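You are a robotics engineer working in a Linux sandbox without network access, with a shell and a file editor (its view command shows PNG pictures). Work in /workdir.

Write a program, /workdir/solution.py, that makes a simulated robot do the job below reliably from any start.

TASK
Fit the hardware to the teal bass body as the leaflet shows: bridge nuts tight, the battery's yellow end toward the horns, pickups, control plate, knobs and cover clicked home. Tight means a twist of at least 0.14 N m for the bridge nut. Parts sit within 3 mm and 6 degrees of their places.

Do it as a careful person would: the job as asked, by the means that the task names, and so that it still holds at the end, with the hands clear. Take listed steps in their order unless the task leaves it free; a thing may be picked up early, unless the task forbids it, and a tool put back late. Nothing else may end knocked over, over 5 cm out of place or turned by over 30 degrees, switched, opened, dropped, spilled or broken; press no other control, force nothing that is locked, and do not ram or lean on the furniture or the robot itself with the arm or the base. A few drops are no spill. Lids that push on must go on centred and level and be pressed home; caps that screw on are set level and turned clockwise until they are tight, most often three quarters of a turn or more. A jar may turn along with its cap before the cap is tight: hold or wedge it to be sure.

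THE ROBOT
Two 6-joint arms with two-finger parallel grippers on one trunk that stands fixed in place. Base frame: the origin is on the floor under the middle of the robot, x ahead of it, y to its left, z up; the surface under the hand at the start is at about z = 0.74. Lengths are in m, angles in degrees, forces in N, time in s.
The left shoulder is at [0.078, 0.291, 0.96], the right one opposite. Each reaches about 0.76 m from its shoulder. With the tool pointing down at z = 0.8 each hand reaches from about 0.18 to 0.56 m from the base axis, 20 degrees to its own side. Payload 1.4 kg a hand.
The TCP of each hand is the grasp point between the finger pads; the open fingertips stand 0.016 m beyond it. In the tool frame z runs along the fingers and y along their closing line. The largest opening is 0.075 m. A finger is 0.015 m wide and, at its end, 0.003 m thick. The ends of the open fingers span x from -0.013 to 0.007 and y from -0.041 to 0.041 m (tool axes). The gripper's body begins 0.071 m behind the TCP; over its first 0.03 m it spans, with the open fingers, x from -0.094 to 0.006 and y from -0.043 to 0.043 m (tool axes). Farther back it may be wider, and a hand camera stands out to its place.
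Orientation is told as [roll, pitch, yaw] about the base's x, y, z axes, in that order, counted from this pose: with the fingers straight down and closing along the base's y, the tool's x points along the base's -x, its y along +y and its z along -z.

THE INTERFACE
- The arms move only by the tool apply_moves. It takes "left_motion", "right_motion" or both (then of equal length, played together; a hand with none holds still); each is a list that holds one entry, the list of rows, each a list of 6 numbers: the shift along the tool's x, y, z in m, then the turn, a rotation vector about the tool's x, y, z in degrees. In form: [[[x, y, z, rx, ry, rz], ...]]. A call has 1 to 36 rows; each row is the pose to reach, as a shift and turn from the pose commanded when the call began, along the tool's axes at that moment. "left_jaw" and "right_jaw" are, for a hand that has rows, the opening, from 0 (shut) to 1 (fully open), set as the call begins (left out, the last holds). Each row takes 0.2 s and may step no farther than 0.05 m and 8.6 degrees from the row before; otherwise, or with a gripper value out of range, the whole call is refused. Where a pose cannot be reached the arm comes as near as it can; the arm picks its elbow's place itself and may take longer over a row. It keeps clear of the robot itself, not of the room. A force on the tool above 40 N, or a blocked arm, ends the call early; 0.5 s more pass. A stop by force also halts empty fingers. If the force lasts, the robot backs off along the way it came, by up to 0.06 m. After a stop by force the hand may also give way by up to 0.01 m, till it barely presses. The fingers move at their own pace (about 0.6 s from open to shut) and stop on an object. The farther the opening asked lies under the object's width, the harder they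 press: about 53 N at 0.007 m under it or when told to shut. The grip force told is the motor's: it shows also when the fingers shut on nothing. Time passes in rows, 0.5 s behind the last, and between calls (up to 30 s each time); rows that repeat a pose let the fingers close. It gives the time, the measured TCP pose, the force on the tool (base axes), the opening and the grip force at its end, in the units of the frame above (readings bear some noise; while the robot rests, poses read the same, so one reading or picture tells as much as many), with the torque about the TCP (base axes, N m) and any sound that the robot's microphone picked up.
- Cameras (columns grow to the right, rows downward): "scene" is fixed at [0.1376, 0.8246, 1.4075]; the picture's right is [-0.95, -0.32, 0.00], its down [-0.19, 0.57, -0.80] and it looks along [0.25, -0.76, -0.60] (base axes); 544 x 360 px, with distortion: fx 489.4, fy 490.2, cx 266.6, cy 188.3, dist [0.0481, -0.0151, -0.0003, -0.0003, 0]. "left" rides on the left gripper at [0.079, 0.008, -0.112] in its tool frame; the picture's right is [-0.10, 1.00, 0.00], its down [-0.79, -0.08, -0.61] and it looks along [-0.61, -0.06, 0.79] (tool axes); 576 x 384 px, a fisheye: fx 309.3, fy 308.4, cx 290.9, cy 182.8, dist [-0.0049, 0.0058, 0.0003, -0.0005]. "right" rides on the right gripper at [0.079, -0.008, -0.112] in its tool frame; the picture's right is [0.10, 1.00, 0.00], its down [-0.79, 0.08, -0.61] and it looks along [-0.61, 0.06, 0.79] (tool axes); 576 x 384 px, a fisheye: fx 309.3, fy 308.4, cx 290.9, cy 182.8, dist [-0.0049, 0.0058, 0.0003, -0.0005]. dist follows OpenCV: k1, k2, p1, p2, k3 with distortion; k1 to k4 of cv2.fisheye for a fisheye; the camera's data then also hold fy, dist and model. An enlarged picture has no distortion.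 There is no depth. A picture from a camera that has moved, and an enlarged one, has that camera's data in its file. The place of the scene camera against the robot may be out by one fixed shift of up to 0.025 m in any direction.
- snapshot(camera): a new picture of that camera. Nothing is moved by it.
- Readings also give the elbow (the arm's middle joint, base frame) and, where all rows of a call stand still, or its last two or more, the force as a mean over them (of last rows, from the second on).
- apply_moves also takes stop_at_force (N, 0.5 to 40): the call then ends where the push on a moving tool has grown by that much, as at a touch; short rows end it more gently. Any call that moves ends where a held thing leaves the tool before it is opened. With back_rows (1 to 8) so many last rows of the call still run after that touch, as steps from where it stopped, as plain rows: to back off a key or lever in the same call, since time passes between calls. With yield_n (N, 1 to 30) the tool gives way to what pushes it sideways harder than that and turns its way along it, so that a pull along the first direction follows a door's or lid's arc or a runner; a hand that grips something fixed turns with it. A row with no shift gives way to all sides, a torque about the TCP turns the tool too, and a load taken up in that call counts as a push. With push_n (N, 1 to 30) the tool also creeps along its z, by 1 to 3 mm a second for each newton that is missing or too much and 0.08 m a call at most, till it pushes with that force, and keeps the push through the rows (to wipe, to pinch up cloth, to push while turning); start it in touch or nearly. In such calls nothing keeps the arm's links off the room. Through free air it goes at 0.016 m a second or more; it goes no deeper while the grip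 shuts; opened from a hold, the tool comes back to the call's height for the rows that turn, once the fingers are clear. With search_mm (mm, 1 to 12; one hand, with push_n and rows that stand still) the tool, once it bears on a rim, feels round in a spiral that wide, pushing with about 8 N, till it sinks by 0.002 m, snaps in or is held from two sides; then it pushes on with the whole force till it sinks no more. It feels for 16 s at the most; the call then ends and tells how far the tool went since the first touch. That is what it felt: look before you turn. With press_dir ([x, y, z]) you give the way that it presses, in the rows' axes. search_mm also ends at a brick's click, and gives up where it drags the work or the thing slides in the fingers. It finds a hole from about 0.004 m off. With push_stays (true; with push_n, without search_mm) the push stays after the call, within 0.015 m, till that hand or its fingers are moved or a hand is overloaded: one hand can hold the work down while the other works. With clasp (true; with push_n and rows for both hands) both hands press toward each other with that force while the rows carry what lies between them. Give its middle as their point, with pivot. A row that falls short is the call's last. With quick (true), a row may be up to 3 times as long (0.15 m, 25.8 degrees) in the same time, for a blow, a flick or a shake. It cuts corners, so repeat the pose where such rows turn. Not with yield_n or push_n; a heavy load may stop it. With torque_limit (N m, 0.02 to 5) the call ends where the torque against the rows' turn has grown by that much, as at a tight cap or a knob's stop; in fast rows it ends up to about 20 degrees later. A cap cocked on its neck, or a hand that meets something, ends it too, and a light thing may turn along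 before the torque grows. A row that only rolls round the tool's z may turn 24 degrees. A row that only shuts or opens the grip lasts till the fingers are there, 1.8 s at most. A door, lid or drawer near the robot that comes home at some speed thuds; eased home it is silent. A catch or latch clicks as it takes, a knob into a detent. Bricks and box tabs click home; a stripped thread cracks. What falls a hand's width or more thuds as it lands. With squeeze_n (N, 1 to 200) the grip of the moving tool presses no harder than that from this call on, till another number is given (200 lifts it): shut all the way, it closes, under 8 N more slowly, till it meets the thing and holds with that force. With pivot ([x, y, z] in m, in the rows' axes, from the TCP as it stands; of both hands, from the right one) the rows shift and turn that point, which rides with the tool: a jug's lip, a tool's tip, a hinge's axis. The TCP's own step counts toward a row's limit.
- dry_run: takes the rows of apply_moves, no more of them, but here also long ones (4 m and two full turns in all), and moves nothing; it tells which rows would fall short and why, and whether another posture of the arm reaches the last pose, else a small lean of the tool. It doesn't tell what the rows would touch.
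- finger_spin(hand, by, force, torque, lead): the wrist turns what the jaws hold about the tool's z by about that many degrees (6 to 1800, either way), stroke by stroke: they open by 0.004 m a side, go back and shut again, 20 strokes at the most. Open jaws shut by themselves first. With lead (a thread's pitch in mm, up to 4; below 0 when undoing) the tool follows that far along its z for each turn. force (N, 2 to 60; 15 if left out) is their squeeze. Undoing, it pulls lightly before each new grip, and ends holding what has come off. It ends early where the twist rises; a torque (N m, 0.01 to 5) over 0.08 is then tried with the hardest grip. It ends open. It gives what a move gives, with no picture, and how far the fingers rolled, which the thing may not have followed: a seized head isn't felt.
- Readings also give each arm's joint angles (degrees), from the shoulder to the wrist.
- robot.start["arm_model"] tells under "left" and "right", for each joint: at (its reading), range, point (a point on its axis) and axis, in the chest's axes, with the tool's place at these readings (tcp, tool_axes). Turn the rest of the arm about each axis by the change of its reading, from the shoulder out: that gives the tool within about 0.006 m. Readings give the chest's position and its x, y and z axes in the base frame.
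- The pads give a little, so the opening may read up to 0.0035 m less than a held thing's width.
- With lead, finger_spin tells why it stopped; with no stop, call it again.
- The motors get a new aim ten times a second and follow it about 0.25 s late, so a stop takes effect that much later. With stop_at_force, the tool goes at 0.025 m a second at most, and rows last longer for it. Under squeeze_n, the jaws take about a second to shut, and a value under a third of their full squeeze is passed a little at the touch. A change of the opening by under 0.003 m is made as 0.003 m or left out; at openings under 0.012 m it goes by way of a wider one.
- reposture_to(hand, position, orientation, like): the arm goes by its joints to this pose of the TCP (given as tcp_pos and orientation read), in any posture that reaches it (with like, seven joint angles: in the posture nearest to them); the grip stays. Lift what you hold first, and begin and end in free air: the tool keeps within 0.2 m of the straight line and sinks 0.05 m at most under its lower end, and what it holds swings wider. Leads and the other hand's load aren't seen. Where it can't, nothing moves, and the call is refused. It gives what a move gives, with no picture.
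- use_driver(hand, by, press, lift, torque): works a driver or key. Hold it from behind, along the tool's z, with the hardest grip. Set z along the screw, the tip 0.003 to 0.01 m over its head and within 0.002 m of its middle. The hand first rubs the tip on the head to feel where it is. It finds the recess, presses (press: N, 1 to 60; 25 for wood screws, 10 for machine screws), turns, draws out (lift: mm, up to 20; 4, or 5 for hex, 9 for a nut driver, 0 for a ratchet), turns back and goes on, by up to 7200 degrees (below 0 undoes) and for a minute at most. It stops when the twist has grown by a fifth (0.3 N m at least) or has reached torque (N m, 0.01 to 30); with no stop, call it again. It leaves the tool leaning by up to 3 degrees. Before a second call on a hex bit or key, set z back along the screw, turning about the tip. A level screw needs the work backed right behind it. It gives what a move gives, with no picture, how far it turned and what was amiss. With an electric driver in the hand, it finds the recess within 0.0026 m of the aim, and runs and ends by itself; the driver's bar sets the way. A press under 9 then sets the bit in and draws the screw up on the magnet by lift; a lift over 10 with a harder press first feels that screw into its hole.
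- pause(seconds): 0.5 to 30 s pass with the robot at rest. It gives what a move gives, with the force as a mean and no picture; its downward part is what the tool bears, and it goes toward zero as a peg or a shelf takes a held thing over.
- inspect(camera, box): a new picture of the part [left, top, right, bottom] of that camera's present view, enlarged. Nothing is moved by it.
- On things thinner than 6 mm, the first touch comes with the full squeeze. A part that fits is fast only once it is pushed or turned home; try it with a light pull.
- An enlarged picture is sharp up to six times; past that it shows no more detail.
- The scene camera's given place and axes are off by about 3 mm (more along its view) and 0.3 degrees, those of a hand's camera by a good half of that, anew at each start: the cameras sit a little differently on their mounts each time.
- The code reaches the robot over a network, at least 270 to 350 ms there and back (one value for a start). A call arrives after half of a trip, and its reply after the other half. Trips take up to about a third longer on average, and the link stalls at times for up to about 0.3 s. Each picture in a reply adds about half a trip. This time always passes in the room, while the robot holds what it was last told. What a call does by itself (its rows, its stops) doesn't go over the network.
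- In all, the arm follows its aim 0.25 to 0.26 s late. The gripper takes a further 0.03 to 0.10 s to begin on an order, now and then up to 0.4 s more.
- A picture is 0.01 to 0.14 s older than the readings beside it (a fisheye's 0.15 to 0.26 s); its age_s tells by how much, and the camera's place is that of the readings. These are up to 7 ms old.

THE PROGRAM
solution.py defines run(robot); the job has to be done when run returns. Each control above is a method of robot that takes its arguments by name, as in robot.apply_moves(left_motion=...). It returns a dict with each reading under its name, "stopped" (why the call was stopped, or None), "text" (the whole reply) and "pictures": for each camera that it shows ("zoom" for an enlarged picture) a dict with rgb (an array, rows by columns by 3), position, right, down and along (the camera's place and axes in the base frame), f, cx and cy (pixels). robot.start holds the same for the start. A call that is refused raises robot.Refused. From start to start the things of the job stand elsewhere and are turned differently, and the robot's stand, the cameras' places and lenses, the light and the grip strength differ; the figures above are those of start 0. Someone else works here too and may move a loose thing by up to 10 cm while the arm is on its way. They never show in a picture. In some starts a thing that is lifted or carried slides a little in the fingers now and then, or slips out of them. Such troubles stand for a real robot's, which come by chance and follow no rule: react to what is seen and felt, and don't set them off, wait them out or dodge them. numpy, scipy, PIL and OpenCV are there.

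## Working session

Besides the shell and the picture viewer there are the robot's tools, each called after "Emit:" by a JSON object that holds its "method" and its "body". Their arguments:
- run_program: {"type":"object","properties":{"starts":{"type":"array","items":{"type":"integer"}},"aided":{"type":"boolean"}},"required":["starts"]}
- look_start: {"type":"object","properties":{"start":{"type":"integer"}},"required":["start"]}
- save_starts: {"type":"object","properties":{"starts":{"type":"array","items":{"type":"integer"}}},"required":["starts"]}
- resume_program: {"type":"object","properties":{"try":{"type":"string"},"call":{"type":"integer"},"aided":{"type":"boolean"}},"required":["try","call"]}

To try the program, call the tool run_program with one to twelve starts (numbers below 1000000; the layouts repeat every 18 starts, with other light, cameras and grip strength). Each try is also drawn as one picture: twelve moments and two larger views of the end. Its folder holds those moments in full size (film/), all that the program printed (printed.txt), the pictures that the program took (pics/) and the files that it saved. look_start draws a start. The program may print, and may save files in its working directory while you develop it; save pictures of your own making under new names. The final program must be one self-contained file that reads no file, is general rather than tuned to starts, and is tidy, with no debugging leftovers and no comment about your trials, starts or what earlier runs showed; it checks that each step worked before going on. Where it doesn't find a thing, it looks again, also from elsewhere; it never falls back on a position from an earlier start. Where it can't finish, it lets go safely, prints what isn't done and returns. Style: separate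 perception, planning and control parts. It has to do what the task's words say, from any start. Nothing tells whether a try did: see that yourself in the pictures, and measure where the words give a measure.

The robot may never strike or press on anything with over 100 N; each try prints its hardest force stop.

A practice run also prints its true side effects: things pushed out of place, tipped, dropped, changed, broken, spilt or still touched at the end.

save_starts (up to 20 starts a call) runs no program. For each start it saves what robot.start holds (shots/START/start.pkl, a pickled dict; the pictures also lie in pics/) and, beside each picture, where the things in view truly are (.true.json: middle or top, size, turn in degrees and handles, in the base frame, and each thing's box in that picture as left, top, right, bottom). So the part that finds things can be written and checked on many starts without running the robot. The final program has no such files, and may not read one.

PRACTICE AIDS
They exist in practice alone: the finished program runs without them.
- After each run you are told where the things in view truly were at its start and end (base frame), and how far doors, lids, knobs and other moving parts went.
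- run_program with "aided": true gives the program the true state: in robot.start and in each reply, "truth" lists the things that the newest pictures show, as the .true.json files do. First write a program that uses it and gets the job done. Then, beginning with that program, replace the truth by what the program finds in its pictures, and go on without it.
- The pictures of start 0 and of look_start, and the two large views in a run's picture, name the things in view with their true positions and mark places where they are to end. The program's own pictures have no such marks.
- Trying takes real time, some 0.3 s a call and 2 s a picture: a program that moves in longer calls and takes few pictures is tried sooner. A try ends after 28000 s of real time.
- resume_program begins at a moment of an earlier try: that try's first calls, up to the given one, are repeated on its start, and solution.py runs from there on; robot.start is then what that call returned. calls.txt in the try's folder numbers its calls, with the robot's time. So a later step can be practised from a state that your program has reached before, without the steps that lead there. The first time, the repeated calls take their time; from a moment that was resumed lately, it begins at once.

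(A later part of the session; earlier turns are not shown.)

```bash
cd /workdir && cat src/76_bench.py && cat src/70_control.py
```

```text
# ======================================================================================
# Control: looking over the workplace
# ======================================================================================

PARKED = np.array([-50.0, -10, 115, 75, 90, 0])


class Bench:
    """What is known of the workplace, and the moves that find it out."""

    def __init__(self, robot):
        self.link = Link(robot)
        self.arms = {hand: Arm(self.link, hand) for hand in HANDS}
        self.rng = np.random.default_rng(0)
        self.body = self.mat = self.bare = None
        self.brink = 0.0
        self.loose, self.fitted, self.last_seen, self.shunned = [], [], {}, []
        self.clutter = Terrain.flat(0).heights

    def settle(self, body, mat):
        """Take over the places of the body and the mat; the fitted parts ride with the body."""
        body = level(body, BODY_TOP)
        for part in self.fitted:
            part.pose = body @ inverse(self.body) @ part.pose
        self.body, self.mat = body, level(mat, MAT_TOP)
        self.bare = Terrain.around(self.mat, self.body, self.brink)

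    def terrain(self, without=(), doubted=0.0):
        """All that is known but these parts, the clutter taken as lower by so much."""
        ground = Terrain(np.maximum(self.bare.heights, self.clutter - doubted), self.shunned)
        return ground.plus([(part.kind.shape, part.pose) for part in self.loose + self.fitted
                            if part not in without])

    def room_for(self, part, doubted):
        """The terrain in which a part is handled; fingers on a saddle pass close by the next."""
        alike = [other for other in self.fitted if other.kind is part.kind is SADDLE]
        return self.terrain([part] + alike, doubted).plus(
            [(SADDLE_CORE, other.pose) for other in alike if other is not part])

    def missing(self, kind, support=0.0):
        return len(kind.seats) - sum(part.kind is kind and part.support > support
                                     for part in self.loose + self.fitted)

    def seated(self, kind, number):
        return next((part for part in self.fitted if part.kind is kind and part.number == number),
                    None)

    def lose(self, part):
        """Note that a part is no longer where it was thought to be."""
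        for parts in (self.loose, self.fitted):
            if part in parts:
                parts.remove(part)
        self.last_seen[part.kind] = part.centre

    def loosen(self, part):
        """Note that a part lies loose about where it was thought to be."""
        self.lose(part)
        self.loose.append(Part(part.kind, part.pose, part.support))

    def use(self, hand, margin=0.012):
        """That arm, with the other one out of its way."""
        for other in self.arms.values():
            if other.hand != hand and np.abs(other.angles - PARKED).max() > 12:
                other.go(self.terrain(), PARKED, margin=margin)
        return self.arms[hand]

    def set_up(self):
        body = level(self.find_body(), BODY_TOP)
        self.settle(body, guess_mat(body))
        self.calibrate()

    def find_body(self):
        """A first place for the body: from where the hands are, or else by looking around."""
        for arm in self.arms.values():
            fit = sight_body([arm.snapshot()], None, 0, 0)
            if fit:
                return fit.pose
        self.bare = Terrain.flat(TABLE_TOP + 0.12).plus([(PLATFORM, np.eye(4))])
        for hand, reach, inward in product(HANDS, (0.25, 0.33), (45, 10)):
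            arm = self.use(hand)
            out = turn(Z, -arm.kinematics.side * inward)
            tool = shift(arm.kinematics.base + 0.03 * Z) @ out @ shift(reach, 0, 0) @ DOWN
            arm.go(self.bare, arm.kinematics.solve(tool), OPEN)
            fit = sight_body([arm.snapshot()], None, 0, 0)
            if fit:
                return fit.pose
        raise Trouble("the bass body is not to be seen")

    def find_body_again(self):
        """Look whether the body still lies where it did."""
        view = self.look_at(self.body[:3, 3], 0.3, distances=(0.27, 0.34)).snapshot()
        fit = sight_body([view], self.body, 6, 2)
        if fit and gap(fit.pose, self.body)[0] > 0.004:
            self.settle(fit.pose, self.mat)

    def measure_mount(self, arm):
        views = []
        for opening in (0.025, OPEN):
            arm.set_jaw(opening, 4)
            view = arm.enlarge(apply(arm.tool, [(0, y, 0) for y in (-0.04, 0.04)]))
            view.pose, view.blockers = view.local, []
            views.append((view, arm.opening))
        arm.set_mount(fit_mount(views) @ arm.mount)

    def sight_from_afar(self, arm, postures):
        """Look at the body from a posture that is unlike the earlier ones."""
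        margin = 0.03 if len(postures) > 1 else 0.05
        targets = apply(self.body, BODY.point[::20])
        q, shown, _ = sight_options(self.bare, arm.kinematics, arm.lens, targets, (0.2, 0.34),
                                    margin, self.rng)
        if not len(q):
            raise Trouble("the body is out of the arm's sight")
        unlike = np.min([np.linalg.norm((q - p) * [0.3, 1, 1, 1, 1, 0.5], axis=1)
                         for p in postures], 0) if postures else 100 - 30 * travel(arm.angles, q)
        arm.go(self.bare, q[np.argmax(unlike * np.minimum(shown.mean(1), 0.75) ** 3)], OPEN, margin)
        if not postures:
            self.measure_mount(arm)
        postures.append(arm.angles)
        view = arm.snapshot()
        return view, sight_body([view], self.body, *((15, 4) if len(postures) < 3 else (4, 1)))

    def calibrate(self, looks=7):
        """Measure both arms' errors against the body, and find the mat."""
        kinematics = {hand: arm.kinematics for hand, arm in self.arms.items()}
        sightings, views = [], []
        for hand in HANDS:
            arm, postures = self.use(hand, 0.04), []
            for _ in range(looks):
                view, fit = self.sight_from_afar(arm, postures)
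                if fit:
                    tool = arm.tool
                    sightings.append(Sighting(hand, arm.joints,
                                              inverse(tool) @ fit.pose, fit.information))
                    views.append((view, inverse(fit.pose) @ view.pose))
                    body, misses = calibrate(kinematics, sightings, self.body)
                    self.settle(body, guess_mat(body))
        for view, against_body in views:
            view.pose = self.body @ against_body
        views = [view for view, _ in views]
        for hand, arm in self.arms.items():
            own = [view for view in views if view.hand == hand]
            arm.white = mat_colour(own, self.body)
            for view in own:
                view.balance(arm.white)
        mat = fit_mat(views, self.body).pose
        self.brink = find_brink(views, mat, self.body)
        self.settle(self.body, mat)

    def floor(self, top=MAT_TOP):
        """Points up to that level where a part can lie within an arm's reach."""
        places = np.stack(np.mgrid[-0.23:0.36:0.02, -0.52:0.521:0.02, 0:1], -1).reshape(-1, 3)
        points = apply(self.mat, places)
        points[:, 2] = self.bare.height(points) + 0.008
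        reach = [np.linalg.norm((points - arm.kinematics.base)[:, :2], axis=1)
                 for arm in self.arms.values()]
        return points[(self.bare.height(points, 0.006) < top + 0.003) & (np.min(reach, 0) < 0.68)
                      & (points[:, 0] > self.brink)]

    def survey(self, points):
        """Views that show these points from near and from above, as far as that can be."""
        terrain, unseen = self.terrain(doubted=1), np.ones(len(points), bool)
        high = Terrain(np.maximum(terrain.heights, BODY_TOP))
        for hand in sorted(HANDS, key=lambda hand: -travel(self.arms[hand].angles, PARKED)):
            side = self.arms[hand].kinematics.side
            for _ in range(8):
                todo = np.flatnonzero(unseen & (side * points[:, 1] > -0.03))
                if len(todo) < 3:
                    break
                arm = self.arms[hand]
                q, shown, ray = sight_options(terrain, arm.kinematics, arm.lens, points[todo],
                                              (0.22, 0.32), 0.05, self.rng)
                shown &= (np.linalg.norm(ray, axis=2) < 0.4) & (angle(ray, Z) < 50)
                if not len(q) or shown.sum(1).max() < 3:
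                    break
                best = np.argmax(shown.sum(1) * (1 - 0.1 * travel(arm.angles, q)))
                self.use(hand).go(high, q[best], OPEN, 0.004)
                unseen[todo[shown[best]]] = False
                yield arm.snapshot()

    def look_at(self, point, size, earlier=(), axis=Z, distances=(0.19, 0.25)):
        """Bring a camera near a point: away from the earlier views, and facing along the axis."""
        terrain = self.terrain(doubted=0.015)
        high = Terrain(np.maximum(terrain.heights, BODY_TOP))
        targets = point + np.array(list(product((0, -1, 1), (0, -1, 1), [0]))) * size / 3
        targets[:, 2] = np.clip(terrain.height(targets), point[2] + 0.004, point[2] + 0.05)

        def remoteness(arm):
            parked = np.abs(arm.angles - PARKED).max() < 12
            return np.linalg.norm((point - arm.kinematics.base)[:2]) + 0.08 * parked

        for (margin, count, least), arm in product(((0.035, 2500, 6), (0.02, 25000, 1)),
                                                   sorted(self.arms.values(), key=remoteness)):
            q, shown, ray = sight_options(terrain, arm.kinematics, arm.lens, targets, distances,
                                          margin, self.rng, count)
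            if (shown[:, 0] & (shown.mean(1) > 0.3 + least / 15)).sum() >= least:
                ray = unit(ray[:, 0])
                unlike = np.min([angle(ray, view.eye - point) for view in earlier]
                                + [np.full(len(q), 50)], 0)
                worth = (8 * shown.mean(1) + 2 * shown[:, 0] - 0.3 * travel(arm.angles, q)
                         - np.abs(angle(ray, Z) - 28) / 30 + unlike / 25
                         + 2 * np.minimum(np.abs(ray @ axis), 0.5))
                self.use(arm.hand).go(high, q[worth.argmax()], OPEN, 0.004)
                return arm
        raise Trouble("no camera can look there")

    def grounds(self, view, points):
        """The view spread over the levels on which these points lie."""
        high = points[:, 2] > BODY_TOP
        return ([Ground(view, self.mat, self.body, self.brink)] if not high.all() else []) + (
            [BodyTop(view, self.body)] if high.any() else [])

    def find_parts(self, points, kinds=LEAFLET_ORDER, support=0.5):
        """Look over these points, and then closely at each patch that may be a missing part."""
        blobs = [blob for view in self.survey(points) for ground in self.grounds(view, points)
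                 for blob in ground.blobs(self.loose + self.fitted)]

        def order(blob):
            outside = -within_mat(apply(inverse(self.mat), blob.point)) - blob.length / 2
            return np.ceil(max(outside, 0) / 0.02), blob.point[1] > 0, blob.cut, -blob.length

        seen = []
        for blob in sorted(blobs, key=order):
            known = any(part.covers(blob.point[None], 0.011) for part in self.loose)
            again = any(np.linalg.norm(blob.point - other.point) < 0.012
                        and blob.length < 1.5 * other.length for other in seen)
            wanted = any(kind in kinds and self.missing(kind, support) > 0 for kind in blob.kinds())
            near = np.linalg.norm(points - blob.point, axis=1).min() < 0.05 + blob.length / 2
            if wanted and near and not (known and blob.length < 0.14 or again):
                seen.append(blob)
                with suppress(Trouble):
                    self.examine(blob)

    def seek(self, kind):
        """A loose part of this kind; a missing one is sought near its last place, then all over."""
        floor = self.floor(BODY_TOP)
        away = np.linalg.norm((floor - self.last_seen.get(kind, np.inf))[:, :2], axis=1)
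        for points in (floor[away < 0.13], floor, None):
            parts = [part for part in self.loose if part.kind is kind]
            if parts:
                return min(parts, key=lambda part: (not part.studied, angle(part.pose[:3, 2], Z)))
            if points is not None and len(points):
                self.find_parts(points, [kind], 0.0)
        raise Trouble(f"a {kind.name} is not to be found")

    def examine(self, blob):
        """Note the parts that an enlarged picture shows where this patch was."""
        half = max(blob.length / 2, 0.025) + 0.03
        view = self.look_at(blob.point, blob.length).enlarge(blob.point[None], half)
        (ground,), tried, found = self.grounds(view, blob.point[None]), [], []
        while True:
            terrain = self.terrain(doubted=1)
            patches = [patch for patch in ground.blobs(self.loose + self.fitted)
                       if np.linalg.norm(patch.point - blob.point) < half - 0.015]
            for patch in patches:
                for kind in patch.kinds():
                    if not any(kind is other and np.linalg.norm(patch.point - point) < 0.006
                               for other, point in tried):
                        tried.append((kind, patch.point))
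                        found.append(recognise(kind, [view], patch.point, patch.span(kind), terrain))
            found = [finding for finding in found if finding.credible and not any(
                part.covers(finding.core, 0.0) for part in self.loose + self.fitted)]
            if not found:
                return
            best = max(found, key=lambda finding: finding.evidence)
            found.remove(best)
            astray = max(-within_mat(apply(inverse(self.mat), best.pose[:3, 3])) - 0.03, 0)
            self.loose.append(Part(best.kind, grounded(best.kind, best.pose),
                                   max(best.support - 2 * astray, 0.1)))
            if self.missing(best.kind) < 0:
                self.loose.remove(min((part for part in self.loose if part.kind is best.kind),
                                      key=lambda part: part.support))

    def study(self, part):
        """Look at a part from several sides; note how it lies and what stands around it."""
        kind, zooms, wides, terrain = part.kind, [], [], self.terrain([part], 1)
        while len(zooms) < 4:
            arm = self.look_at(part.centre, kind.size, zooms, part.pose[:3, 2])
            zooms.append(arm.enlarge(part.centre[None], 0.6 * kind.size + 0.019))
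            wides.append(arm.snapshot())
            if len(zooms) > 1:
                found = recognise(kind, zooms[-3:], part.centre, max(0.01, kind.size / 4), terrain)
                plain = (gap(flattened(kind, found.pose), np.eye(4))[1] < 4
                         and within_mat(apply(inverse(self.mat), part.hull)).min() > 0.02)
                if found.sureness > 0.5 and (len(zooms) > 2 or found.credible and plain):
                    break
        if not found.credible:
            self.lose(part)
            raise Trouble(f"the {kind.name} is not where it was")
        part.pose, part.studied = grounded(kind, found.pose), True
        for view, pose in zip(wides[-3:], found.poses):
            view.pose = shift(part.centre - apply(pose, kind.middle)) @ view.pose
        self.map_clutter(part.centre, wides[-3:])

    def map_clutter(self, centre, views, half=0.11):
        grid = Terrain.GRID
        window = tuple(slice(*ends) for ends in zip(grid.index(centre - half),
                                                    grid.index(centre + half)))
        places = grid.points(0)[window]
        heights = carve([Ground(view, self.mat, self.body, self.brink) for view in views], self.loose, places)
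        shaded = self.bare.height(places, 0.03) > MAT_TOP + 0.02
        self.clutter[window] = np.where(shaded, 0, heights)


# ======================================================================================
# Control: one arm with its hand and camera
# ======================================================================================

class Link:
    """The robot, its latest readings and the snaps that it has heard."""

    def __init__(self, robot):
        self.robot, self.readings, self.snaps = robot, robot.start, 0

    def call(self, control, **arguments):
        try:
            reply = getattr(self.robot, control)(**arguments)
        except self.robot.Refused as refusal:
            raise Trouble(f"{control} was refused: {refusal}") from None
        if "left_tcp_pos" in reply:
            self.readings = reply
        self.snaps += any(line.startswith("heard") and ("snap" in line or "click" in line)
                          for line in reply["text"].splitlines())
        return reply


class Arm:
    """Moves are given as true poses or angles. The soft joints trail their command by a lead."""

    PLAY = np.array([0.18, 0.42, 0.12, 0.2, 0.28, 0.18])

    def __init__(self, link, hand):
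        self.link, self.hand = link, hand
        self.kinematics = Kinematics(link.robot.start, hand)
        self.mount, self.white = np.eye(4), np.ones(3)
        self.lead = np.zeros(6)
        self.load = self.lens = None
        self.first = link.robot.start["pictures"][hand]
        self.set_mount(np.eye(4))

    def reading(self, name):
        return np.array(self.link.readings[f"{self.hand}_{name}"], float)

    @property
    def read(self):
        pose = shift(self.reading("tcp_pos"))
        pose[:3, :3] = Rotation.from_euler("xyz", self.reading("orientation"), True).as_matrix()
        return pose @ DOWN

    @property
    def joints(self):
        q, told = self.kinematics.ideal.solve(self.read), np.delete(self.reading("joint angles"), 2)
        return q if np.abs(q - told).max() < 1 else told

    @property
    def angles(self):
        q = self.joints
        return q + self.kinematics.error(q)

    @property
    def tool(self):
        return self.kinematics.forward(self.angles)

    @property
    def opening(self):
        return float(self.reading("width"))

    def set_mount(self, mount):
        """Take over how the camera truly sits, against the place that is told for it."""
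        start, self.link.readings = self.link.readings, self.link.robot.start
        self.mount = mount
        self.lens = self.view(self.first)
        self.lens.pose = self.lens.local
        self.link.readings = start

    def view(self, picture):
        view = View(picture)
        view.hand, view.read, view.white = self.hand, self.read, self.white
        view.local = self.mount @ inverse(view.read) @ view.pose
        view.pose = self.tool @ view.local
        view.blockers = [(shape, inverse(view.local) @ pose)
                         for shape, pose in hand_solids(self.opening)]
        return view

    def snapshot(self):
        return self.view(self.link.call("snapshot", camera=self.hand)["pictures"][self.hand])

    def enlarge(self, points, border=0.0):
        """An enlarged picture of these points and so much around them."""
        tool = self.tool
        local = apply(inverse(tool), points)
        pixels = self.lens.project(local)
        low, high, size = pixels.min(0), pixels.max(0), self.lens.size
        half = 0.55 * (high - low).max() + border * self.lens.scale(local.mean(0))
        half = int(np.clip(half, size[0] / 12, size[1] / 2 - 2))
        x, y = np.clip((low + high) / 2, half, size - half - 1).astype(int).tolist()
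        reply = self.link.call("inspect", camera=self.hand,
                               box=[x - half, y - half, x + half, y + half])
        return self.view(reply["pictures"]["zoom"])

    def send(self, rows, rehearse=False, **options):
        motion = {f"{self.hand}_motion": [np.round(rows, 6).tolist()]}
        if rehearse and "fall short" in self.link.call("dry_run", **motion)["text"]:
            raise Trouble(f"the {self.hand} arm would fall short")
        return self.link.call("apply_moves", **motion, **options)

    def set_jaw(self, opening, rows=2, squeeze=200):
        jaw = {f"{self.hand}_jaw": float(np.clip(opening / OPEN, 0, 1))}
        self.send(np.zeros((rows, 6)), squeeze_n=squeeze, **jaw)

    def commands(self, way):
        """Joint commands for a sequence of true angles, each leading by the joints' friction."""
        reads = np.vstack([self.joints, self.kinematics.reading(np.asarray(way))])
        if not np.isfinite(reads).all():
            raise Trouble("a pose is out of reach")
        leads = [np.clip(self.lead, -self.PLAY, self.PLAY)]
        for step in np.diff(reads, axis=0):
            edge = np.sign(step) * self.PLAY
            leads.append(edge + (leads[-1] - edge) * np.exp(-np.abs(step) / 0.2))
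        return np.vstack([reads[0] + self.lead, (reads + leads)[1:]])

    def follow(self, way, stride=0.04, sweep=7.5, settle=2, bearing=False, **options):
        """Pass through a close sequence of true angles, in rows of at most that size.

        Unless the tool is bearing on something, what it falls short is put down to the arm's sag,
        and a stop is trouble.
        """
        commands, forward = self.commands(way), self.kinematics.ideal.forward
        poses = forward(commands)
        cost = [max(d / stride, a / sweep, 1e-9) for d, a in map(gap, poses, poses[1:])]
        run = np.r_[0, np.cumsum(cost)]
        marks = np.linspace(0, run[-1], 1 + int(np.ceil(run[-1])))[1:]
        origin, poses = poses[0], list(forward(np.stack(
            [np.interp(marks, run, column) for column in commands.T], -1)))
        while True:
            count = next((k for k, pose in enumerate(poses)
                          if k >= 36 - settle or gap(origin, pose)[1] > 150), len(poses))
            rows = [twist(inverse(origin) @ pose) for pose in poses[:count]]
            origin, poses = poses[count - 1], poses[count:]
            reply = self.send(rows + rows[-1:] * (0 if poses else settle), **options)
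            if reply["stopped"] or not poses:
                break
        self.lead = (commands[-1] - self.joints) * (not reply["stopped"])
        if not bearing or "out of reach" in reply["text"]:
            self.lead = np.clip(self.lead, -self.PLAY, self.PLAY)
        if reply["stopped"] and not bearing:
            raise Trouble(f"the {self.hand} arm was stopped: {reply['stopped']}")
        return reply

    def glide(self, *targets, stride=0.015, **options):
        """Move the tool straight from one of these poses to the next."""
        poses = []
        for start, target in zip((self.tool,) + targets, targets):
            move = twist(inverse(start) @ target)
            count = 2 + int(max(np.linalg.norm(move[:3]) / 0.01, np.linalg.norm(move[3:]) / 3))
            poses += [start @ untwist(share * move) for share in np.linspace(0, 1, count)[1:]]
        return self.follow(self.kinematics.solve(np.array(poses)), stride, **options)

    def settle_at(self, target, within=0.0007, tries=5):
        """Correct the pose until the readings tell that the tool is there."""
        for count in range(tries):
            tool = self.tool
            miss = (target - tool)[:3, 3] * [1, 1, 0.5]
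            if np.linalg.norm(miss) < within and gap(tool, target)[1] < 0.8:
                break
            share = 1.0 if count == 0 else 0.8
            self.glide(tool @ untwist(share * twist(inverse(tool) @ target)))

    def bear_down(self, tool, point, force):
        """Keep this pose and press straight down at a point, by leading each soft joint."""
        return self.follow(self.kinematics.pressing(tool[None], point[None], force), 0.008, 2.5, 3,
                           bearing=True, rehearse=force > 5)

    def relax(self):
        """Stop pressing, and stay where the tool is."""
        self.glide(self.tool, stride=0.012, bearing=True)

    def rise(self, height):
        self.glide(hovering(self.tool, height))

    def is_clear(self, terrain, margin):
        return arm_fits(terrain, self.kinematics, self.angles[None], self.opening, margin,
                        self.load, -9)[0]

    def descend(self, tool):
        """Come straight down to a pose, step by step, as long as nothing holds the hand up."""
        height = max((self.tool - tool)[2, 3], MM)
        for left in np.linspace(height, 0, 2 + int(height / 0.028))[1:]:
            self.glide(hovering(tool, left), stride=0.006, bearing=True)
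            if gap(self.tool, hovering(tool, left))[0] > 0.007:
                raise Trouble(f"the {self.hand} hand is held up on its way down")
        if gap(self.tool, tool)[0] > 0.0015:
            self.glide(tool, stride=0.006, bearing=True)

    def back_off(self, terrain, margin=0.015):
        """Draw the hand up until it is so far from the terrain."""
        for _ in range(4):
            if self.is_clear(terrain, margin):
                break
            tools = np.array([hovering(self.tool, 0.025), self.tool @ shift(0, 0, -0.025),
                              shift(0.018, 0, 0.018) @ self.tool])
            q = self.kinematics.solve(tools)
            worth = (np.minimum(self.kinematics.slack(q), 2.5)
                     + allowed(self.kinematics, np.nan_to_num(q), self.opening))
            with suppress(Trouble):
                self.glide(tools[worth.argmax()])

    def go(self, terrain, goal, opening=None, margin=0.012):
        """Travel to these true angles, clear of the terrain."""
        if not np.isfinite(goal).all():
            raise Trouble("a pose is out of reach")
        self.back_off(terrain, 0.006)
        if opening is not None and abs(opening - self.opening) > 0.003:
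            self.set_jaw(opening)
        for room in (margin, margin / 3):
            way = plan_route(terrain, self.kinematics, self.angles, goal, self.opening, self.load,
                             room)
            if way:
                self.follow(np.vstack([between(a, b) for a, b in zip(way, way[1:])]))
                return
        raise Trouble(f"no clear way for the {self.hand} arm")
```

```bash
cd /workdir && cat src/56_recognise.py && cat dev/m3.py && cat src/44_parts.py
```

```text
# ======================================================================================
# Perception: telling which part lies where, and how
# ======================================================================================

class EdgeMap:
    """A picture spread over a level, as the strength of its edges in twelve directions."""

    BINS = 12

    def __init__(self, view, centre, half, cell):
        self.view, self.centre, self.cell = view, centre, cell
        self.half = int(half / cell)
        run = np.arange(-self.half, self.half + 1) * cell
        points = centre + np.stack(np.meshgrid(run, run, [0], indexing="ij"), -1)[:, :, 0]
        pixels = view.project(points)
        octave = int(np.clip(np.log2(1.5 * cell * view.scale(centre)), 0, 3))
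        image = sample(view.smooth(octave), pixels)
        self.shown = (((pixels > 3) & (pixels < view.size - 4)).all(-1)
                      & (sample(view.clear().astype(np.float32), pixels) > 0.9))
        dx, dy = np.gradient(image, axis=(0, 1))
        xx, yy, xy = (dx * dx).mean(2), (dy * dy).mean(2), (dx * dy).mean(2)
        size, direction = np.sqrt(xx + yy), 0.5 * np.arctan2(2 * xy, xx - yy)
        strength = size ** 2 / (size ** 2 + (1.2 + 0.03 * image.mean(2)) ** 2)
        cells = np.stack(np.indices(size.shape)[::-1], -1)
        across = np.stack([np.sin(direction), np.cos(direction)], -1)
        strength *= self.shown & (size >= np.maximum(sample(size, cells + across),
                                                     sample(size, cells - across)))
        self.layers = []
        for k in range(self.BINS):
            layer = (strength * np.cos(direction - k * np.pi / self.BINS) ** 8).astype(np.float32)
            for radius, share in ((3, 0.85), (3, 0.6)):
                layer = np.maximum(layer, share * cv2.dilate(layer, np.ones((radius, radius))))
            self.layers.append(np.where(self.shown, layer - 0.35, 0))
        self.layers = np.array(self.layers, np.float32)

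    def best_shift(self, shape, pose, span):
        """The best score of the shape within so far of this pose, and the shift that has it."""
        eye = self.view.eye
        edges = shape.edges(apply(inverse(pose), eye))
        edges = edges[slice(None, None, max(1, len(edges.weight) // 90))]
        points = apply(pose, np.array([edges.points, edges.points + 1e-4 * edges.along]).reshape(-1, 3))
        flat = eye + (points - eye) * (self.centre[2] - eye[2]) / (points[:, 2:] - eye[2])
        flat, ahead = ((flat - self.centre)[:, :2] / self.cell + self.half).reshape(2, -1, 2)
        bins = np.round((heading(ahead - flat) + 90) / 180 * self.BINS).astype(int) % self.BINS
        steps, side = np.arange(-int(span / self.cell), int(span / self.cell) + 1), 2 * self.half + 1
        row, column = np.clip(np.round(flat).astype(int), steps[-1], side - 1 - steps[-1]).T
        windows = np.lib.stride_tricks.sliding_window_view(self.layers, (len(steps),) * 2, (1, 2))
        score = np.tensordot(edges.weight / edges.weight.sum(),
                             windows[bins, row - steps[-1], column - steps[-1]], 1)
        i, j = np.unravel_index(score.argmax(), score.shape)
        return score[i, j], np.array([steps[i], steps[j], 0]) * self.cell


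@cache
def attitudes(kind, leaning):
    """Ways in which a part can lie: on its faces or, if it may lean, also tipped from them."""
    ups = np.array(kind.faces)
    if leaning:
        tips = turn(Z, np.arange(0, 360, 90)) @ turn(X, 24)
        ups = np.vstack([ups] + [(swing(Z, up) @ tips)[:, :3, 2] for up in ups])
    if kind.round:
        tilts = np.arange(0, 181, 22.5) if leaning else angle(ups, Z)
        ups = turn(Y, np.unique(tilts))[:, :3, 2]
    step = np.clip(0.35 / kind.shape.reach, 5, 15)
    found = np.zeros((0, 4, 4))
    for pose in np.vstack([turn(Z, np.arange(0, 360, step)) @ swing(up, Z) for up in ups]):
        if (kind.turn_between(found, pose) > 3).all():
            found = np.concatenate([found, pose[None]])
    return found


def lay_down(kind, attitude, place):
    """The pose of a part that lies in this attitude with its middle over a point of the ground."""
    lowest = apply(attitude, kind.shape.hull - kind.middle)[:, 2].min()
    return shift(place - lowest * Z) @ attitude @ shift(-kind.middle)


def grounded(kind, pose):
    """This pose, moved up or down onto the table, the mat or the body if it is that near to one."""
    drops = apply(pose, kind.shape.hull)[:, 2].min() - np.array([TABLE_TOP, MAT_TOP, BODY_TOP])
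    drop = min(drops, key=abs)
    return shift(0, 0, -drop) @ pose if abs(drop) < 0.005 or drops[0] < 0 else pose


def scan_poses(maps, kind, choices, span, ground, count, apart):
    """The best of these attitudes, so many degrees apart, each as a pose for every edge map."""
    tries = []
    for attitude in choices:
        pose = lay_down(kind, attitude, ground * Z)
        middle, total, poses = apply(pose, kind.middle), 0.0, []
        for edges in maps:
            ray = edges.centre - edges.view.eye
            aimed = shift(edges.centre + ray * (middle[2] - edges.centre[2]) / ray[2] - middle) @ pose
            score, move = edges.best_shift(kind.shape, aimed, span)
            total += score / len(maps)
            poses.append(shift(move) @ aimed)
        tries.append((total, poses))
    best = []
    for _, poses in sorted(tries, key=lambda entry: -entry[0]):
        if all(kind.turn_between(poses[0], other[0]) > apart for other in best):
            best.append(poses)
        if len(best) == count:
            break
    return best


def fit_views(kind, poses, views, prior, blockers):
    """Fit a part to views whose places are each a little off, from its pose in each of them.

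    Returns the common pose, how sure that is, and each view's own fit.
    """
    pivot = np.mean([apply(pose, kind.middle) for pose in poses], 0)
    guess = shift(pivot) @ spin(poses[0]) @ shift(-kind.middle)
    play, degrees = np.linalg.inv(doubt(1.5, 0.3)), np.repeat([1, 180 / np.pi], 3)
    for spans in ((3, 2), (1.5, 1)):
        total, pull, centres = prior.copy(), np.zeros(6), []
        for view, start in zip(views, poses):
            fit = fit_shape(kind.shape, guess, [view], prior, spans, pivot, blockers, start)
            own = twist(shift(-pivot) @ fit.pose @ inverse(guess) @ shift(pivot)) / degrees
            damping = np.linalg.inv(np.eye(6) + fit.information @ play)
            total += damping @ fit.information
            pull += damping @ (fit.information + prior) @ own
            centres.append(apply(fit.pose, kind.middle))
        move = np.linalg.solve(total, pull) * degrees
        common = shift(pivot) @ untwist(move) @ shift(-pivot) @ guess
        poses = [shift(centre) @ spin(common) @ shift(-kind.middle) for centre in centres]
    fits = [fit_shape(kind.shape, pose, [view], doubt(1, 0.7), (1, 0.8), apply(pose, kind.middle),
                      blockers) for view, pose in zip(views, poses)]
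    return common, total, fits


def tones(view, points, octave=0):
    """Brightness, warmth and greenness (logarithms) with which these points show."""
    red, green, blue = np.moveaxis(np.log(sample(view.smooth(octave), view.project(points)) + 4),
                                   -1, 0)
    return (red + green + blue) / 3, red - blue, green - (red + blue) / 2


# The brightness against the ground, the warmth and the greenness that each material can show.
TONES = {"black": ((-3, -0.12), (-0.35, 0.8), (-0.07, 0.16)),
         "cream": ((-0.45, 1.2), (-0.2, 0.4), (0.005, 0.11)),
         "brass": ((-2, 1.5), (0.3, 3), (0.12, 1)), "yellow": ((-2, 1), (0.3, 3), (0.12, 1)),
         "blue": ((-2, 0.5), (-1.5, -0.25), (-0.35, -0.06)),
         "chrome": ((-1, 1.5), (-0.4, 0.8), (-0.1, 0.13)),
         "steel": ((-1, 1), (-0.35, 0.5), (-0.08, 0.08))}


def colour_match(view, kind, pose, blockers):
    """The share of a part's faces that show their material's colour, the worst counting most."""
    points, owner = kind.shape.faces(apply(inverse(pose), view.eye))
    points = apply(pose, points)
    ring = apply(pose, kind.middle) + layers(circle(kind.size + 0.016), -0.01)
    shown, ring = view.shows(points, 3, blockers), ring[view.shows(ring, 3, blockers)]
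    if shown.sum() < 8 or not len(ring):
        return 0.0
    light, warm, _ = tones(view, ring)
    seen = np.array(tones(view, points[shown])).T - [np.median(light + 0.6 * (warm < -0.3)), 0, 0]
    materials = np.array([solid.material for solid in kind.shape.solids])[owner[shown]]
    limits = np.array([TONES[material] for material in materials])
    right = ((seen > limits[..., 0]) & (seen < limits[..., 1])).all(1)
    return min((right[materials == m].sum() + 1) / ((materials == m).sum() + 1) for m in materials)


def markedness(view, kind, pose):
    """How plainly the top shows its marks: above zero if they are there, below if it is blank."""
    lines = MM * np.vstack([np.linspace(mark.points, np.roll(mark.points, 1, 0), 12).reshape(-1, 3)
                            for mark in kind.shape.marks])
    facing = unit(apply(inverse(pose), view.eye) - lines.mean(0))[2]
    if facing < 0.25:
        return 0.0
    half = np.ptp(kind.shape.hull, axis=0)[:2] / 2 - (1.5 + 0.5 / facing) * MM
    grid = np.stack(np.meshgrid(*(np.arange(-h, h, 0.3 * MM) for h in half), lines[:1, 2],
                                indexing="ij"), -1)[:, :, 0]
    if view.shows(apply(pose, lines)).mean() < 0.9:
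        return 0.0
    patch = np.log(sample(view.smooth(0), view.project(apply(pose, grid))) + 10)
    slope = np.gradient(cv2.GaussianBlur(patch, (0, 0), 1.2), axis=1)
    busy = ((slope - cv2.GaussianBlur(slope, (0, 0), 6)) ** 2).sum(2) + 1e-9
    near = cKDTree(lines).query(grid)[0] < MM
    ratio = busy[near].mean() / busy[~near & near.any(1)[:, None]].mean()
    return np.clip(np.log(ratio) - 0.8, -0.8, 1.2)


@dataclass(eq=False)
class Finding:
    """A part as some views show it. Evidence is the length of edge (m) that speaks for it."""
    kind: Kind
    pose: np.ndarray
    views: list
    poses: list
    support: float
    colour: float
    evidence: float
    sureness: float = np.inf

    @property
    def credible(self):
        return self.support > 0.45 and self.colour > 0.4 and self.evidence > 0.45 * self.kind.size

    @property
    def core(self):
        """Points well within the part."""
        return apply(self.pose, (self.kind.shape.skin + self.kind.middle) / 2)

    def settle_alias(self):
        """Of the poses with the same outline, take the one that puts the marks where they are."""
        middle = self.kind.middle
        aliases = shift(middle) @ self.kind.aliases @ shift(-middle)
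        if len(aliases) > 1:
            scores = np.array([sum(markedness(view, self.kind, pose @ alias)
                                   for view, pose in zip(self.views, self.poses))
                               for alias in aliases])
            best = np.argmax(scores + 0.1 * (np.arange(len(scores)) == 0))
            upright = aliases[:, 2, 2] * aliases[best, 2, 2] > 0
            self.sureness = scores[best] - scores[~upright].max()
            self.pose, self.poses = self.pose @ aliases[best], [p @ aliases[best] for p in self.poses]


def weigh(kind, poses, views, prior, terrain, top):
    """Fit a part, and judge the result; it should rest on the terrain, at that level at most."""
    blockers = [(terrain, np.eye(4), 0.0)]
    pose, _, fits = fit_views(kind, poses, views, prior, blockers)
    length = sum(fit.length for fit in fits)
    borne = sum(fit.length * fit.support for fit in fits)
    colour = max(colour_match(view, kind, fit.pose, blockers) for view, fit in zip(views, fits))
    hull = apply(pose, kind.shape.hull)
    grounds = np.minimum(terrain.height(hull, 0.004), top)
    afloat = max((hull[:, 2] - grounds).min(), TABLE_TOP - hull[:, 2].min(), 0)
    likely = min(1, 0.3 + colour) / (1 + (afloat / 0.012) ** 4)
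    return Finding(kind, pose, views, [fit.pose for fit in fits],
                   min(fit.support for fit in fits), colour,
                   likely * (borne - 0.3 * length) / len(views))


NUDGES = turn(np.array(list(product((-7, 0, 7), repeat=3))))


def recognise(kind, views, point, span, terrain):
    """The pose near a point in which a part of this kind best explains the views."""
    top = BODY_TOP if point[2] > BODY_TOP - 0.005 else MAT_TOP
    grounds = terrain.height(point + layers(circle(kind.size / 2 + 2 * span, sides=8), 0))
    grounds = np.clip(grounds, TABLE_TOP if top == MAT_TOP else top, top)
    ground, even = (grounds.min() + grounds.max()) / 2, grounds.min() > top - 0.002
    maps = [EdgeMap(view, view.ground(view.project(point), ground + 0.012),
                    span + 0.62 * kind.size + 0.01, max(0.55 * MM, kind.size / 110))
            for view in views]

    def best_of(choices, count, apart, rotation):
        prior = doubt((10, 10, 3 if even else 6), rotation)
        return max((weigh(kind, poses, views, prior, terrain, top)
                    for poses in scan_poses(maps, kind, choices, span, ground, count, apart)),
                   key=lambda finding: finding.evidence)

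    best = best_of(attitudes(kind, False), 4, 12, (1, 1, 8))
    if best.support < (0.5 if even else 0.72) and best.colour > 0.15:
        leaning = best_of(attitudes(kind, True), 5, 25, 12)
        nudged = best_of(NUDGES @ spin(leaning.pose), 3, 5, 6)
        best = max(best, leaning, nudged, key=lambda f: f.evidence * (1 if f is best else 0.9))
    best.settle_alias()
    return best


from st import *
import collections
R=collections.defaultdict(list)
for run in sys.argv[1:]:
    files=sorted(glob.glob(run+'/v_*_meas.pkl'));i=0;pend=[]
    for l in open(run+'/log.txt'):
        if l.startswith('  measure'): pend.append((files[i],l));i+=1
        if l.startswith('CHECKPOINT') and pend:
            b=state(l.split()[-1]);f=Fitter(b);v,_=ld(pend[-1][0]);pend=[]
            last=b.fitted[-1]
            fit=f.see_fitted(v,last);R[last.kind.name+' THERE'].append((fit.support,fit.pose[2,3]*1e3,fit.length/last.kind.size,colour_match(v,last.kind,f.see_seat(v,last.kind,last.number,[])@fit.pose,[(BODY_BLOCK,b.body,0.)]+[(o.kind.shape,o.pose,0.) for o in b.fitted[:-1]])))
            for kind in LEAFLET_ORDER:
                for n in range(len(kind.seats)):
                    if b.seated(kind,n) or kind.host and not b.seated(kind.host,0): continue
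                    p=Part(kind,b.body@kind.seat(n),number=n)
                    if v.shows(p.hull).mean()<.6: continue
                    try: fit=f.see_fitted(v,p)
                    except Trouble: continue
                    R[kind.name].append((fit.support,fit.pose[2,3]*1e3,fit.length/kind.size,colour_match(v,kind,f.see_seat(v,kind,n,[])@fit.pose,[(BODY_BLOCK,b.body,0.)]+[(o.kind.shape,o.pose,0.) for o in b.fitted])))
for k,x in sorted(R.items()):
    x=np.array(x)
    if 'THERE' in k: print(k,len(x),x.min(0))
    else: print(k,len(x),x[np.argsort(-x[:,0])[:4]].round(2).tolist())
@dataclass(eq=False)
class Kind:
    """One sort of hardware. Its frame stands at the middle of its underside when it is fitted.

    seats: its places in the body's frame (x, y, z in mm).
    entry: how far above its seat it begins to enter (mm).
    let_go: how far above its seat it is far enough in to be let go (mm).
    grips: the ways to hold it, each a closing line, a width and points between the pads (mm).
    faces: its directions that can point up when it lies at rest.
    twins: the turns that leave it looking the same.
    aliases: the turns about its middle that only the marks on its top tell apart.
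    clicks: whether it has to be pressed until it clicks.
    host: the part on which it sits, if that is not the body.
    """
    name: str
    shape: Shape
    seats: list
    entry: float
    let_go: float
    grips: list
    faces: list
    twins: np.ndarray
    round: bool = False
    aliases: np.ndarray = field(default_factory=lambda: turns(1))
    clicks: bool = False
    host: "Kind" = None

    @cached_property
    def size(self):
        return np.linalg.norm(np.ptp(self.shape.hull, axis=0))

    @cached_property
    def middle(self):
        return (self.shape.hull.min(0) + self.shape.hull.max(0)) / 2

    def turn_between(self, poses, pose):
        """By how many degrees poses differ from another one, as far as that can be told."""
        if self.round:
            return angle(poses[..., :3, 2], pose[:3, 2])
        trace = np.einsum("...ij,tij->...t", poses[..., :3, :3], (pose @ self.twins)[:, :3, :3])
        return np.degrees(np.arccos(np.clip((trace.max(-1) - 1) / 2, -1, 1)))

    def seat(self, number, height=0.0):
        return shift(np.array(self.seats[number], float) * MM + height * Z)


def turns(count):
    return turn(Z, np.arange(count) * 360 / count)


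def spots(diameter, xs, ys, height, material, weight):
    return [Mark(layers(circle(diameter, x, y, 12), height), material, weight)
            for x in xs for y in ys]


def underside(diameter, material):
    return Mark(layers(circle(diameter, sides=12)[::-1], 0), material, normal=(0, 0, -1))


def pickup(name, length, material, poles, x):
    core = layers(rounded(length - 2.6, 87.5, 2.3), 1.3, 30.8)
    shape = Shape([Solid(core, material, 1.3)],
                  spots(6, poles, STRINGS, 32.4, "spot" if material == "black" else "any", 0.7),
                  creases=0.3 if material == "black" else 0.2)
    grips = [(X, length, [(0, y, z) for y, z in ((0, 16), (0, 25), (22, 16), (22, 24))]),
             (Z, 32, [(0, y, 16) for y in (0, 22)])]
    return Kind(name, shape, [(x, 0, -20)], 20, 6, grips, [Z, -Z, X, Y], turns(2),
                aliases=turn(Y, [0, 180]), clicks=True)


STRINGS = (-28.5, -9.5, 9.5, 28.5)
SHAFTS = (-40, 0, 40)

WIDE_PICKUP = pickup("wide pickup", 36, "black", (-8, 8), -55.5)
SLIM_PICKUP = pickup("slim pickup", 20, "cream", (0,), 24.5)
BRIDGE = Kind(
    "bridge",
    Shape([Solid(layers(rounded(26, 130, 3.2), 0, 11), "chrome"),
           Solid(layers(rounded(35, 80, 3.2, -17.5), 0, 11), "chrome")],
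          spots(7, (0,), (-54, 54), 11, "black", 2) + spots(5.8, (-26,), STRINGS, 11, "black", 2)
          + [Mark(layers(rounded(17, 15.5, 0, 0, y), 11), weight=0.5) for y in STRINGS]),
    [(-135.5, 0, 0)], STUD_HEIGHT, 3, [(X, 48, [(-11, 0, 6.5), (-11, 0, 8)])], [Z], turns(1))
NUT = Kind(
    "bridge nut",
    Shape([Solid(layers(circle(23.7), 4.2, 13.8), "black"),
           Solid(layers(circle(13.8), 0, 4.2), "black")],
          spots(6.6, (0,), (0,), 14, "any", 1.5) + [underside(d, "any") for d in (8.3, 13.4)],
          step=1, creases=1),
    [(x, y, 11) for x, y in STUDS], STUD_HEIGHT - 11, 0,
    [(Y, 23.7, [(0, 0, 9), (0, 0, 6)]), (Z, 13.8, [(0, 0, 6.9)])], [Z, -Z, X], turns(24),
    round=True, host=BRIDGE)
SADDLE = Kind(
    "saddle",
    Shape([Solid(brick(15.8, 14.35, 0, 20, 0.8), "brass", 0.8)],
          [Mark(layers(rounded(14.2, 2.3), 20))], step=1, creases=0.15),
    [(-135.5, y, 4) for y in STRINGS], 7, 3,
    [(X, 15.8, [(0, 0, 10), (0, 0, 14)]), (Y, 14.35, [(0, 0, 10)]), (Z, 20, [(0, 0, 10)])],
    [Z, -Z, X, Y], turns(2), aliases=turn(Y, [0, 0, 180, 180]) @ turn(Z, [0, 90, 0, 90]),
    host=BRIDGE)
SADDLE_CORE = Shape([Solid(brick(6, 14.35, 0, 20))], step=20)
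PLATE = Kind(
    "control plate",
    Shape([Solid(layers(rounded(122, 29.8, 7.7), 19.6, 22.2), "chrome"),
           Solid(layers(rounded(108, 22, 4.5), 0, 19.6), "steel")]
          + [Solid(layers(circle(10.5, x, 0, 12), 22.2, 24.3), "chrome") for x in SHAFTS]
          + [Solid(layers(circle(5.8, x, 0, 12), 24.3, 36.1), "brass") for x in SHAFTS]),
    [(-85.5, -100, -19.6)], 19.6, 8,
    [(Y, 29.8, [(0, 0, 21)]), (X, 45.8, [(20, 0, 30)]), (Z, 22.2, [(20, 0, 11.1)])],
    [Z, unit([0, 19.6, 3.9])], turns(2), clicks=True)
KNOB = Kind(
    "knob",
    Shape([Solid(layers(circle(19.1), 0, 12.3), "black"),
           Solid(np.vstack([layers(circle(19.05), 12.3, 15.4), layers(circle(15.8), 17.1),
                            layers(circle(11), 18.5), layers(circle(4), 19)]), "chrome")],
          [underside(7.4, "any")], step=1),
    [(-85.5 + x, -100, 5) for x in SHAFTS], 11.5, 6,
    [(Y, 19, [(0, 0, 8)]), (Z, 19, [(0, 0, 9.5)])], [Z, -Z, X], turns(24), round=True,
    clicks=True, host=PLATE)
BATTERY = Kind(
    "battery",
    Shape([Solid(brick(33.5, 17, 0, 26, 0.7, -7.25), "blue", 0.7),
           Solid(brick(11.8, 17, 0, 26, 0.7, 15.4), "yellow", 0.7)]
          + [Solid([(x, y, z + dz) for y, dz in circle(7, sides=12) for x in (21.3, 24)], "chrome")
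             for z in (6.75, 19.25)], step=1.5),
    [(*BOX, -20)], 28, 18,
    [(Y, 17, [(-1, 0, z) for z in (5, 13, 21)]), (X, 48, [(0, 0, 19.25), (0, 0, 6.75)]), (Z, 26, [(-1, 0, 13)])],
    [Z, Y, X], np.array([np.eye(4), shift(0, 0, 0.026) @ turn(X, 180)]))
COVER = Kind(
    "battery cover",
    Shape([Solid(brick(63, 31.5, 0, 8), "black"), Solid(brick(63.2, 31.7, 8, 12.1, 1.1), "black", 1.1)],
          [Mark(layers(rounded(57.3, 25.9)[::-1], 0), normal=(0, 0, -1))], step=1.5),
    [(*BOX, 0)], 8, 4,
    [(line, width, [(0, 0, z) for z in (3, 6, 9)]) for line, width in ((Y, 31.5), (X, 63))],
    [Z, -Z, Y], turns(2), clicks=True)

LEAFLET_ORDER = (WIDE_PICKUP, SLIM_PICKUP, BRIDGE, NUT, SADDLE, PLATE, KNOB, BATTERY, COVER)


@dataclass(eq=False)
class Part:
    """One piece of hardware, its pose in the base frame and how well pictures bore that out.

    Once it is put in, it has a seat's number; it is fast when it has clicked or is tight, and
    home when it has also been seen at its right height.
    """
    kind: Kind
    pose: np.ndarray
    support: float = 1.0
    studied: bool = False
    number: int = None
    fast: bool = False
    home: bool = False

    @property
    def centre(self):
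        return apply(self.pose, self.kind.middle)

    @property
    def hull(self):
        return apply(self.pose, self.kind.shape.hull)

    def covers(self, points, margin):
        """Whether any of these points lies in the part or within so far of it."""
        return (self.kind.shape.depth(apply(inverse(self.pose), points)) > -margin).any()
```

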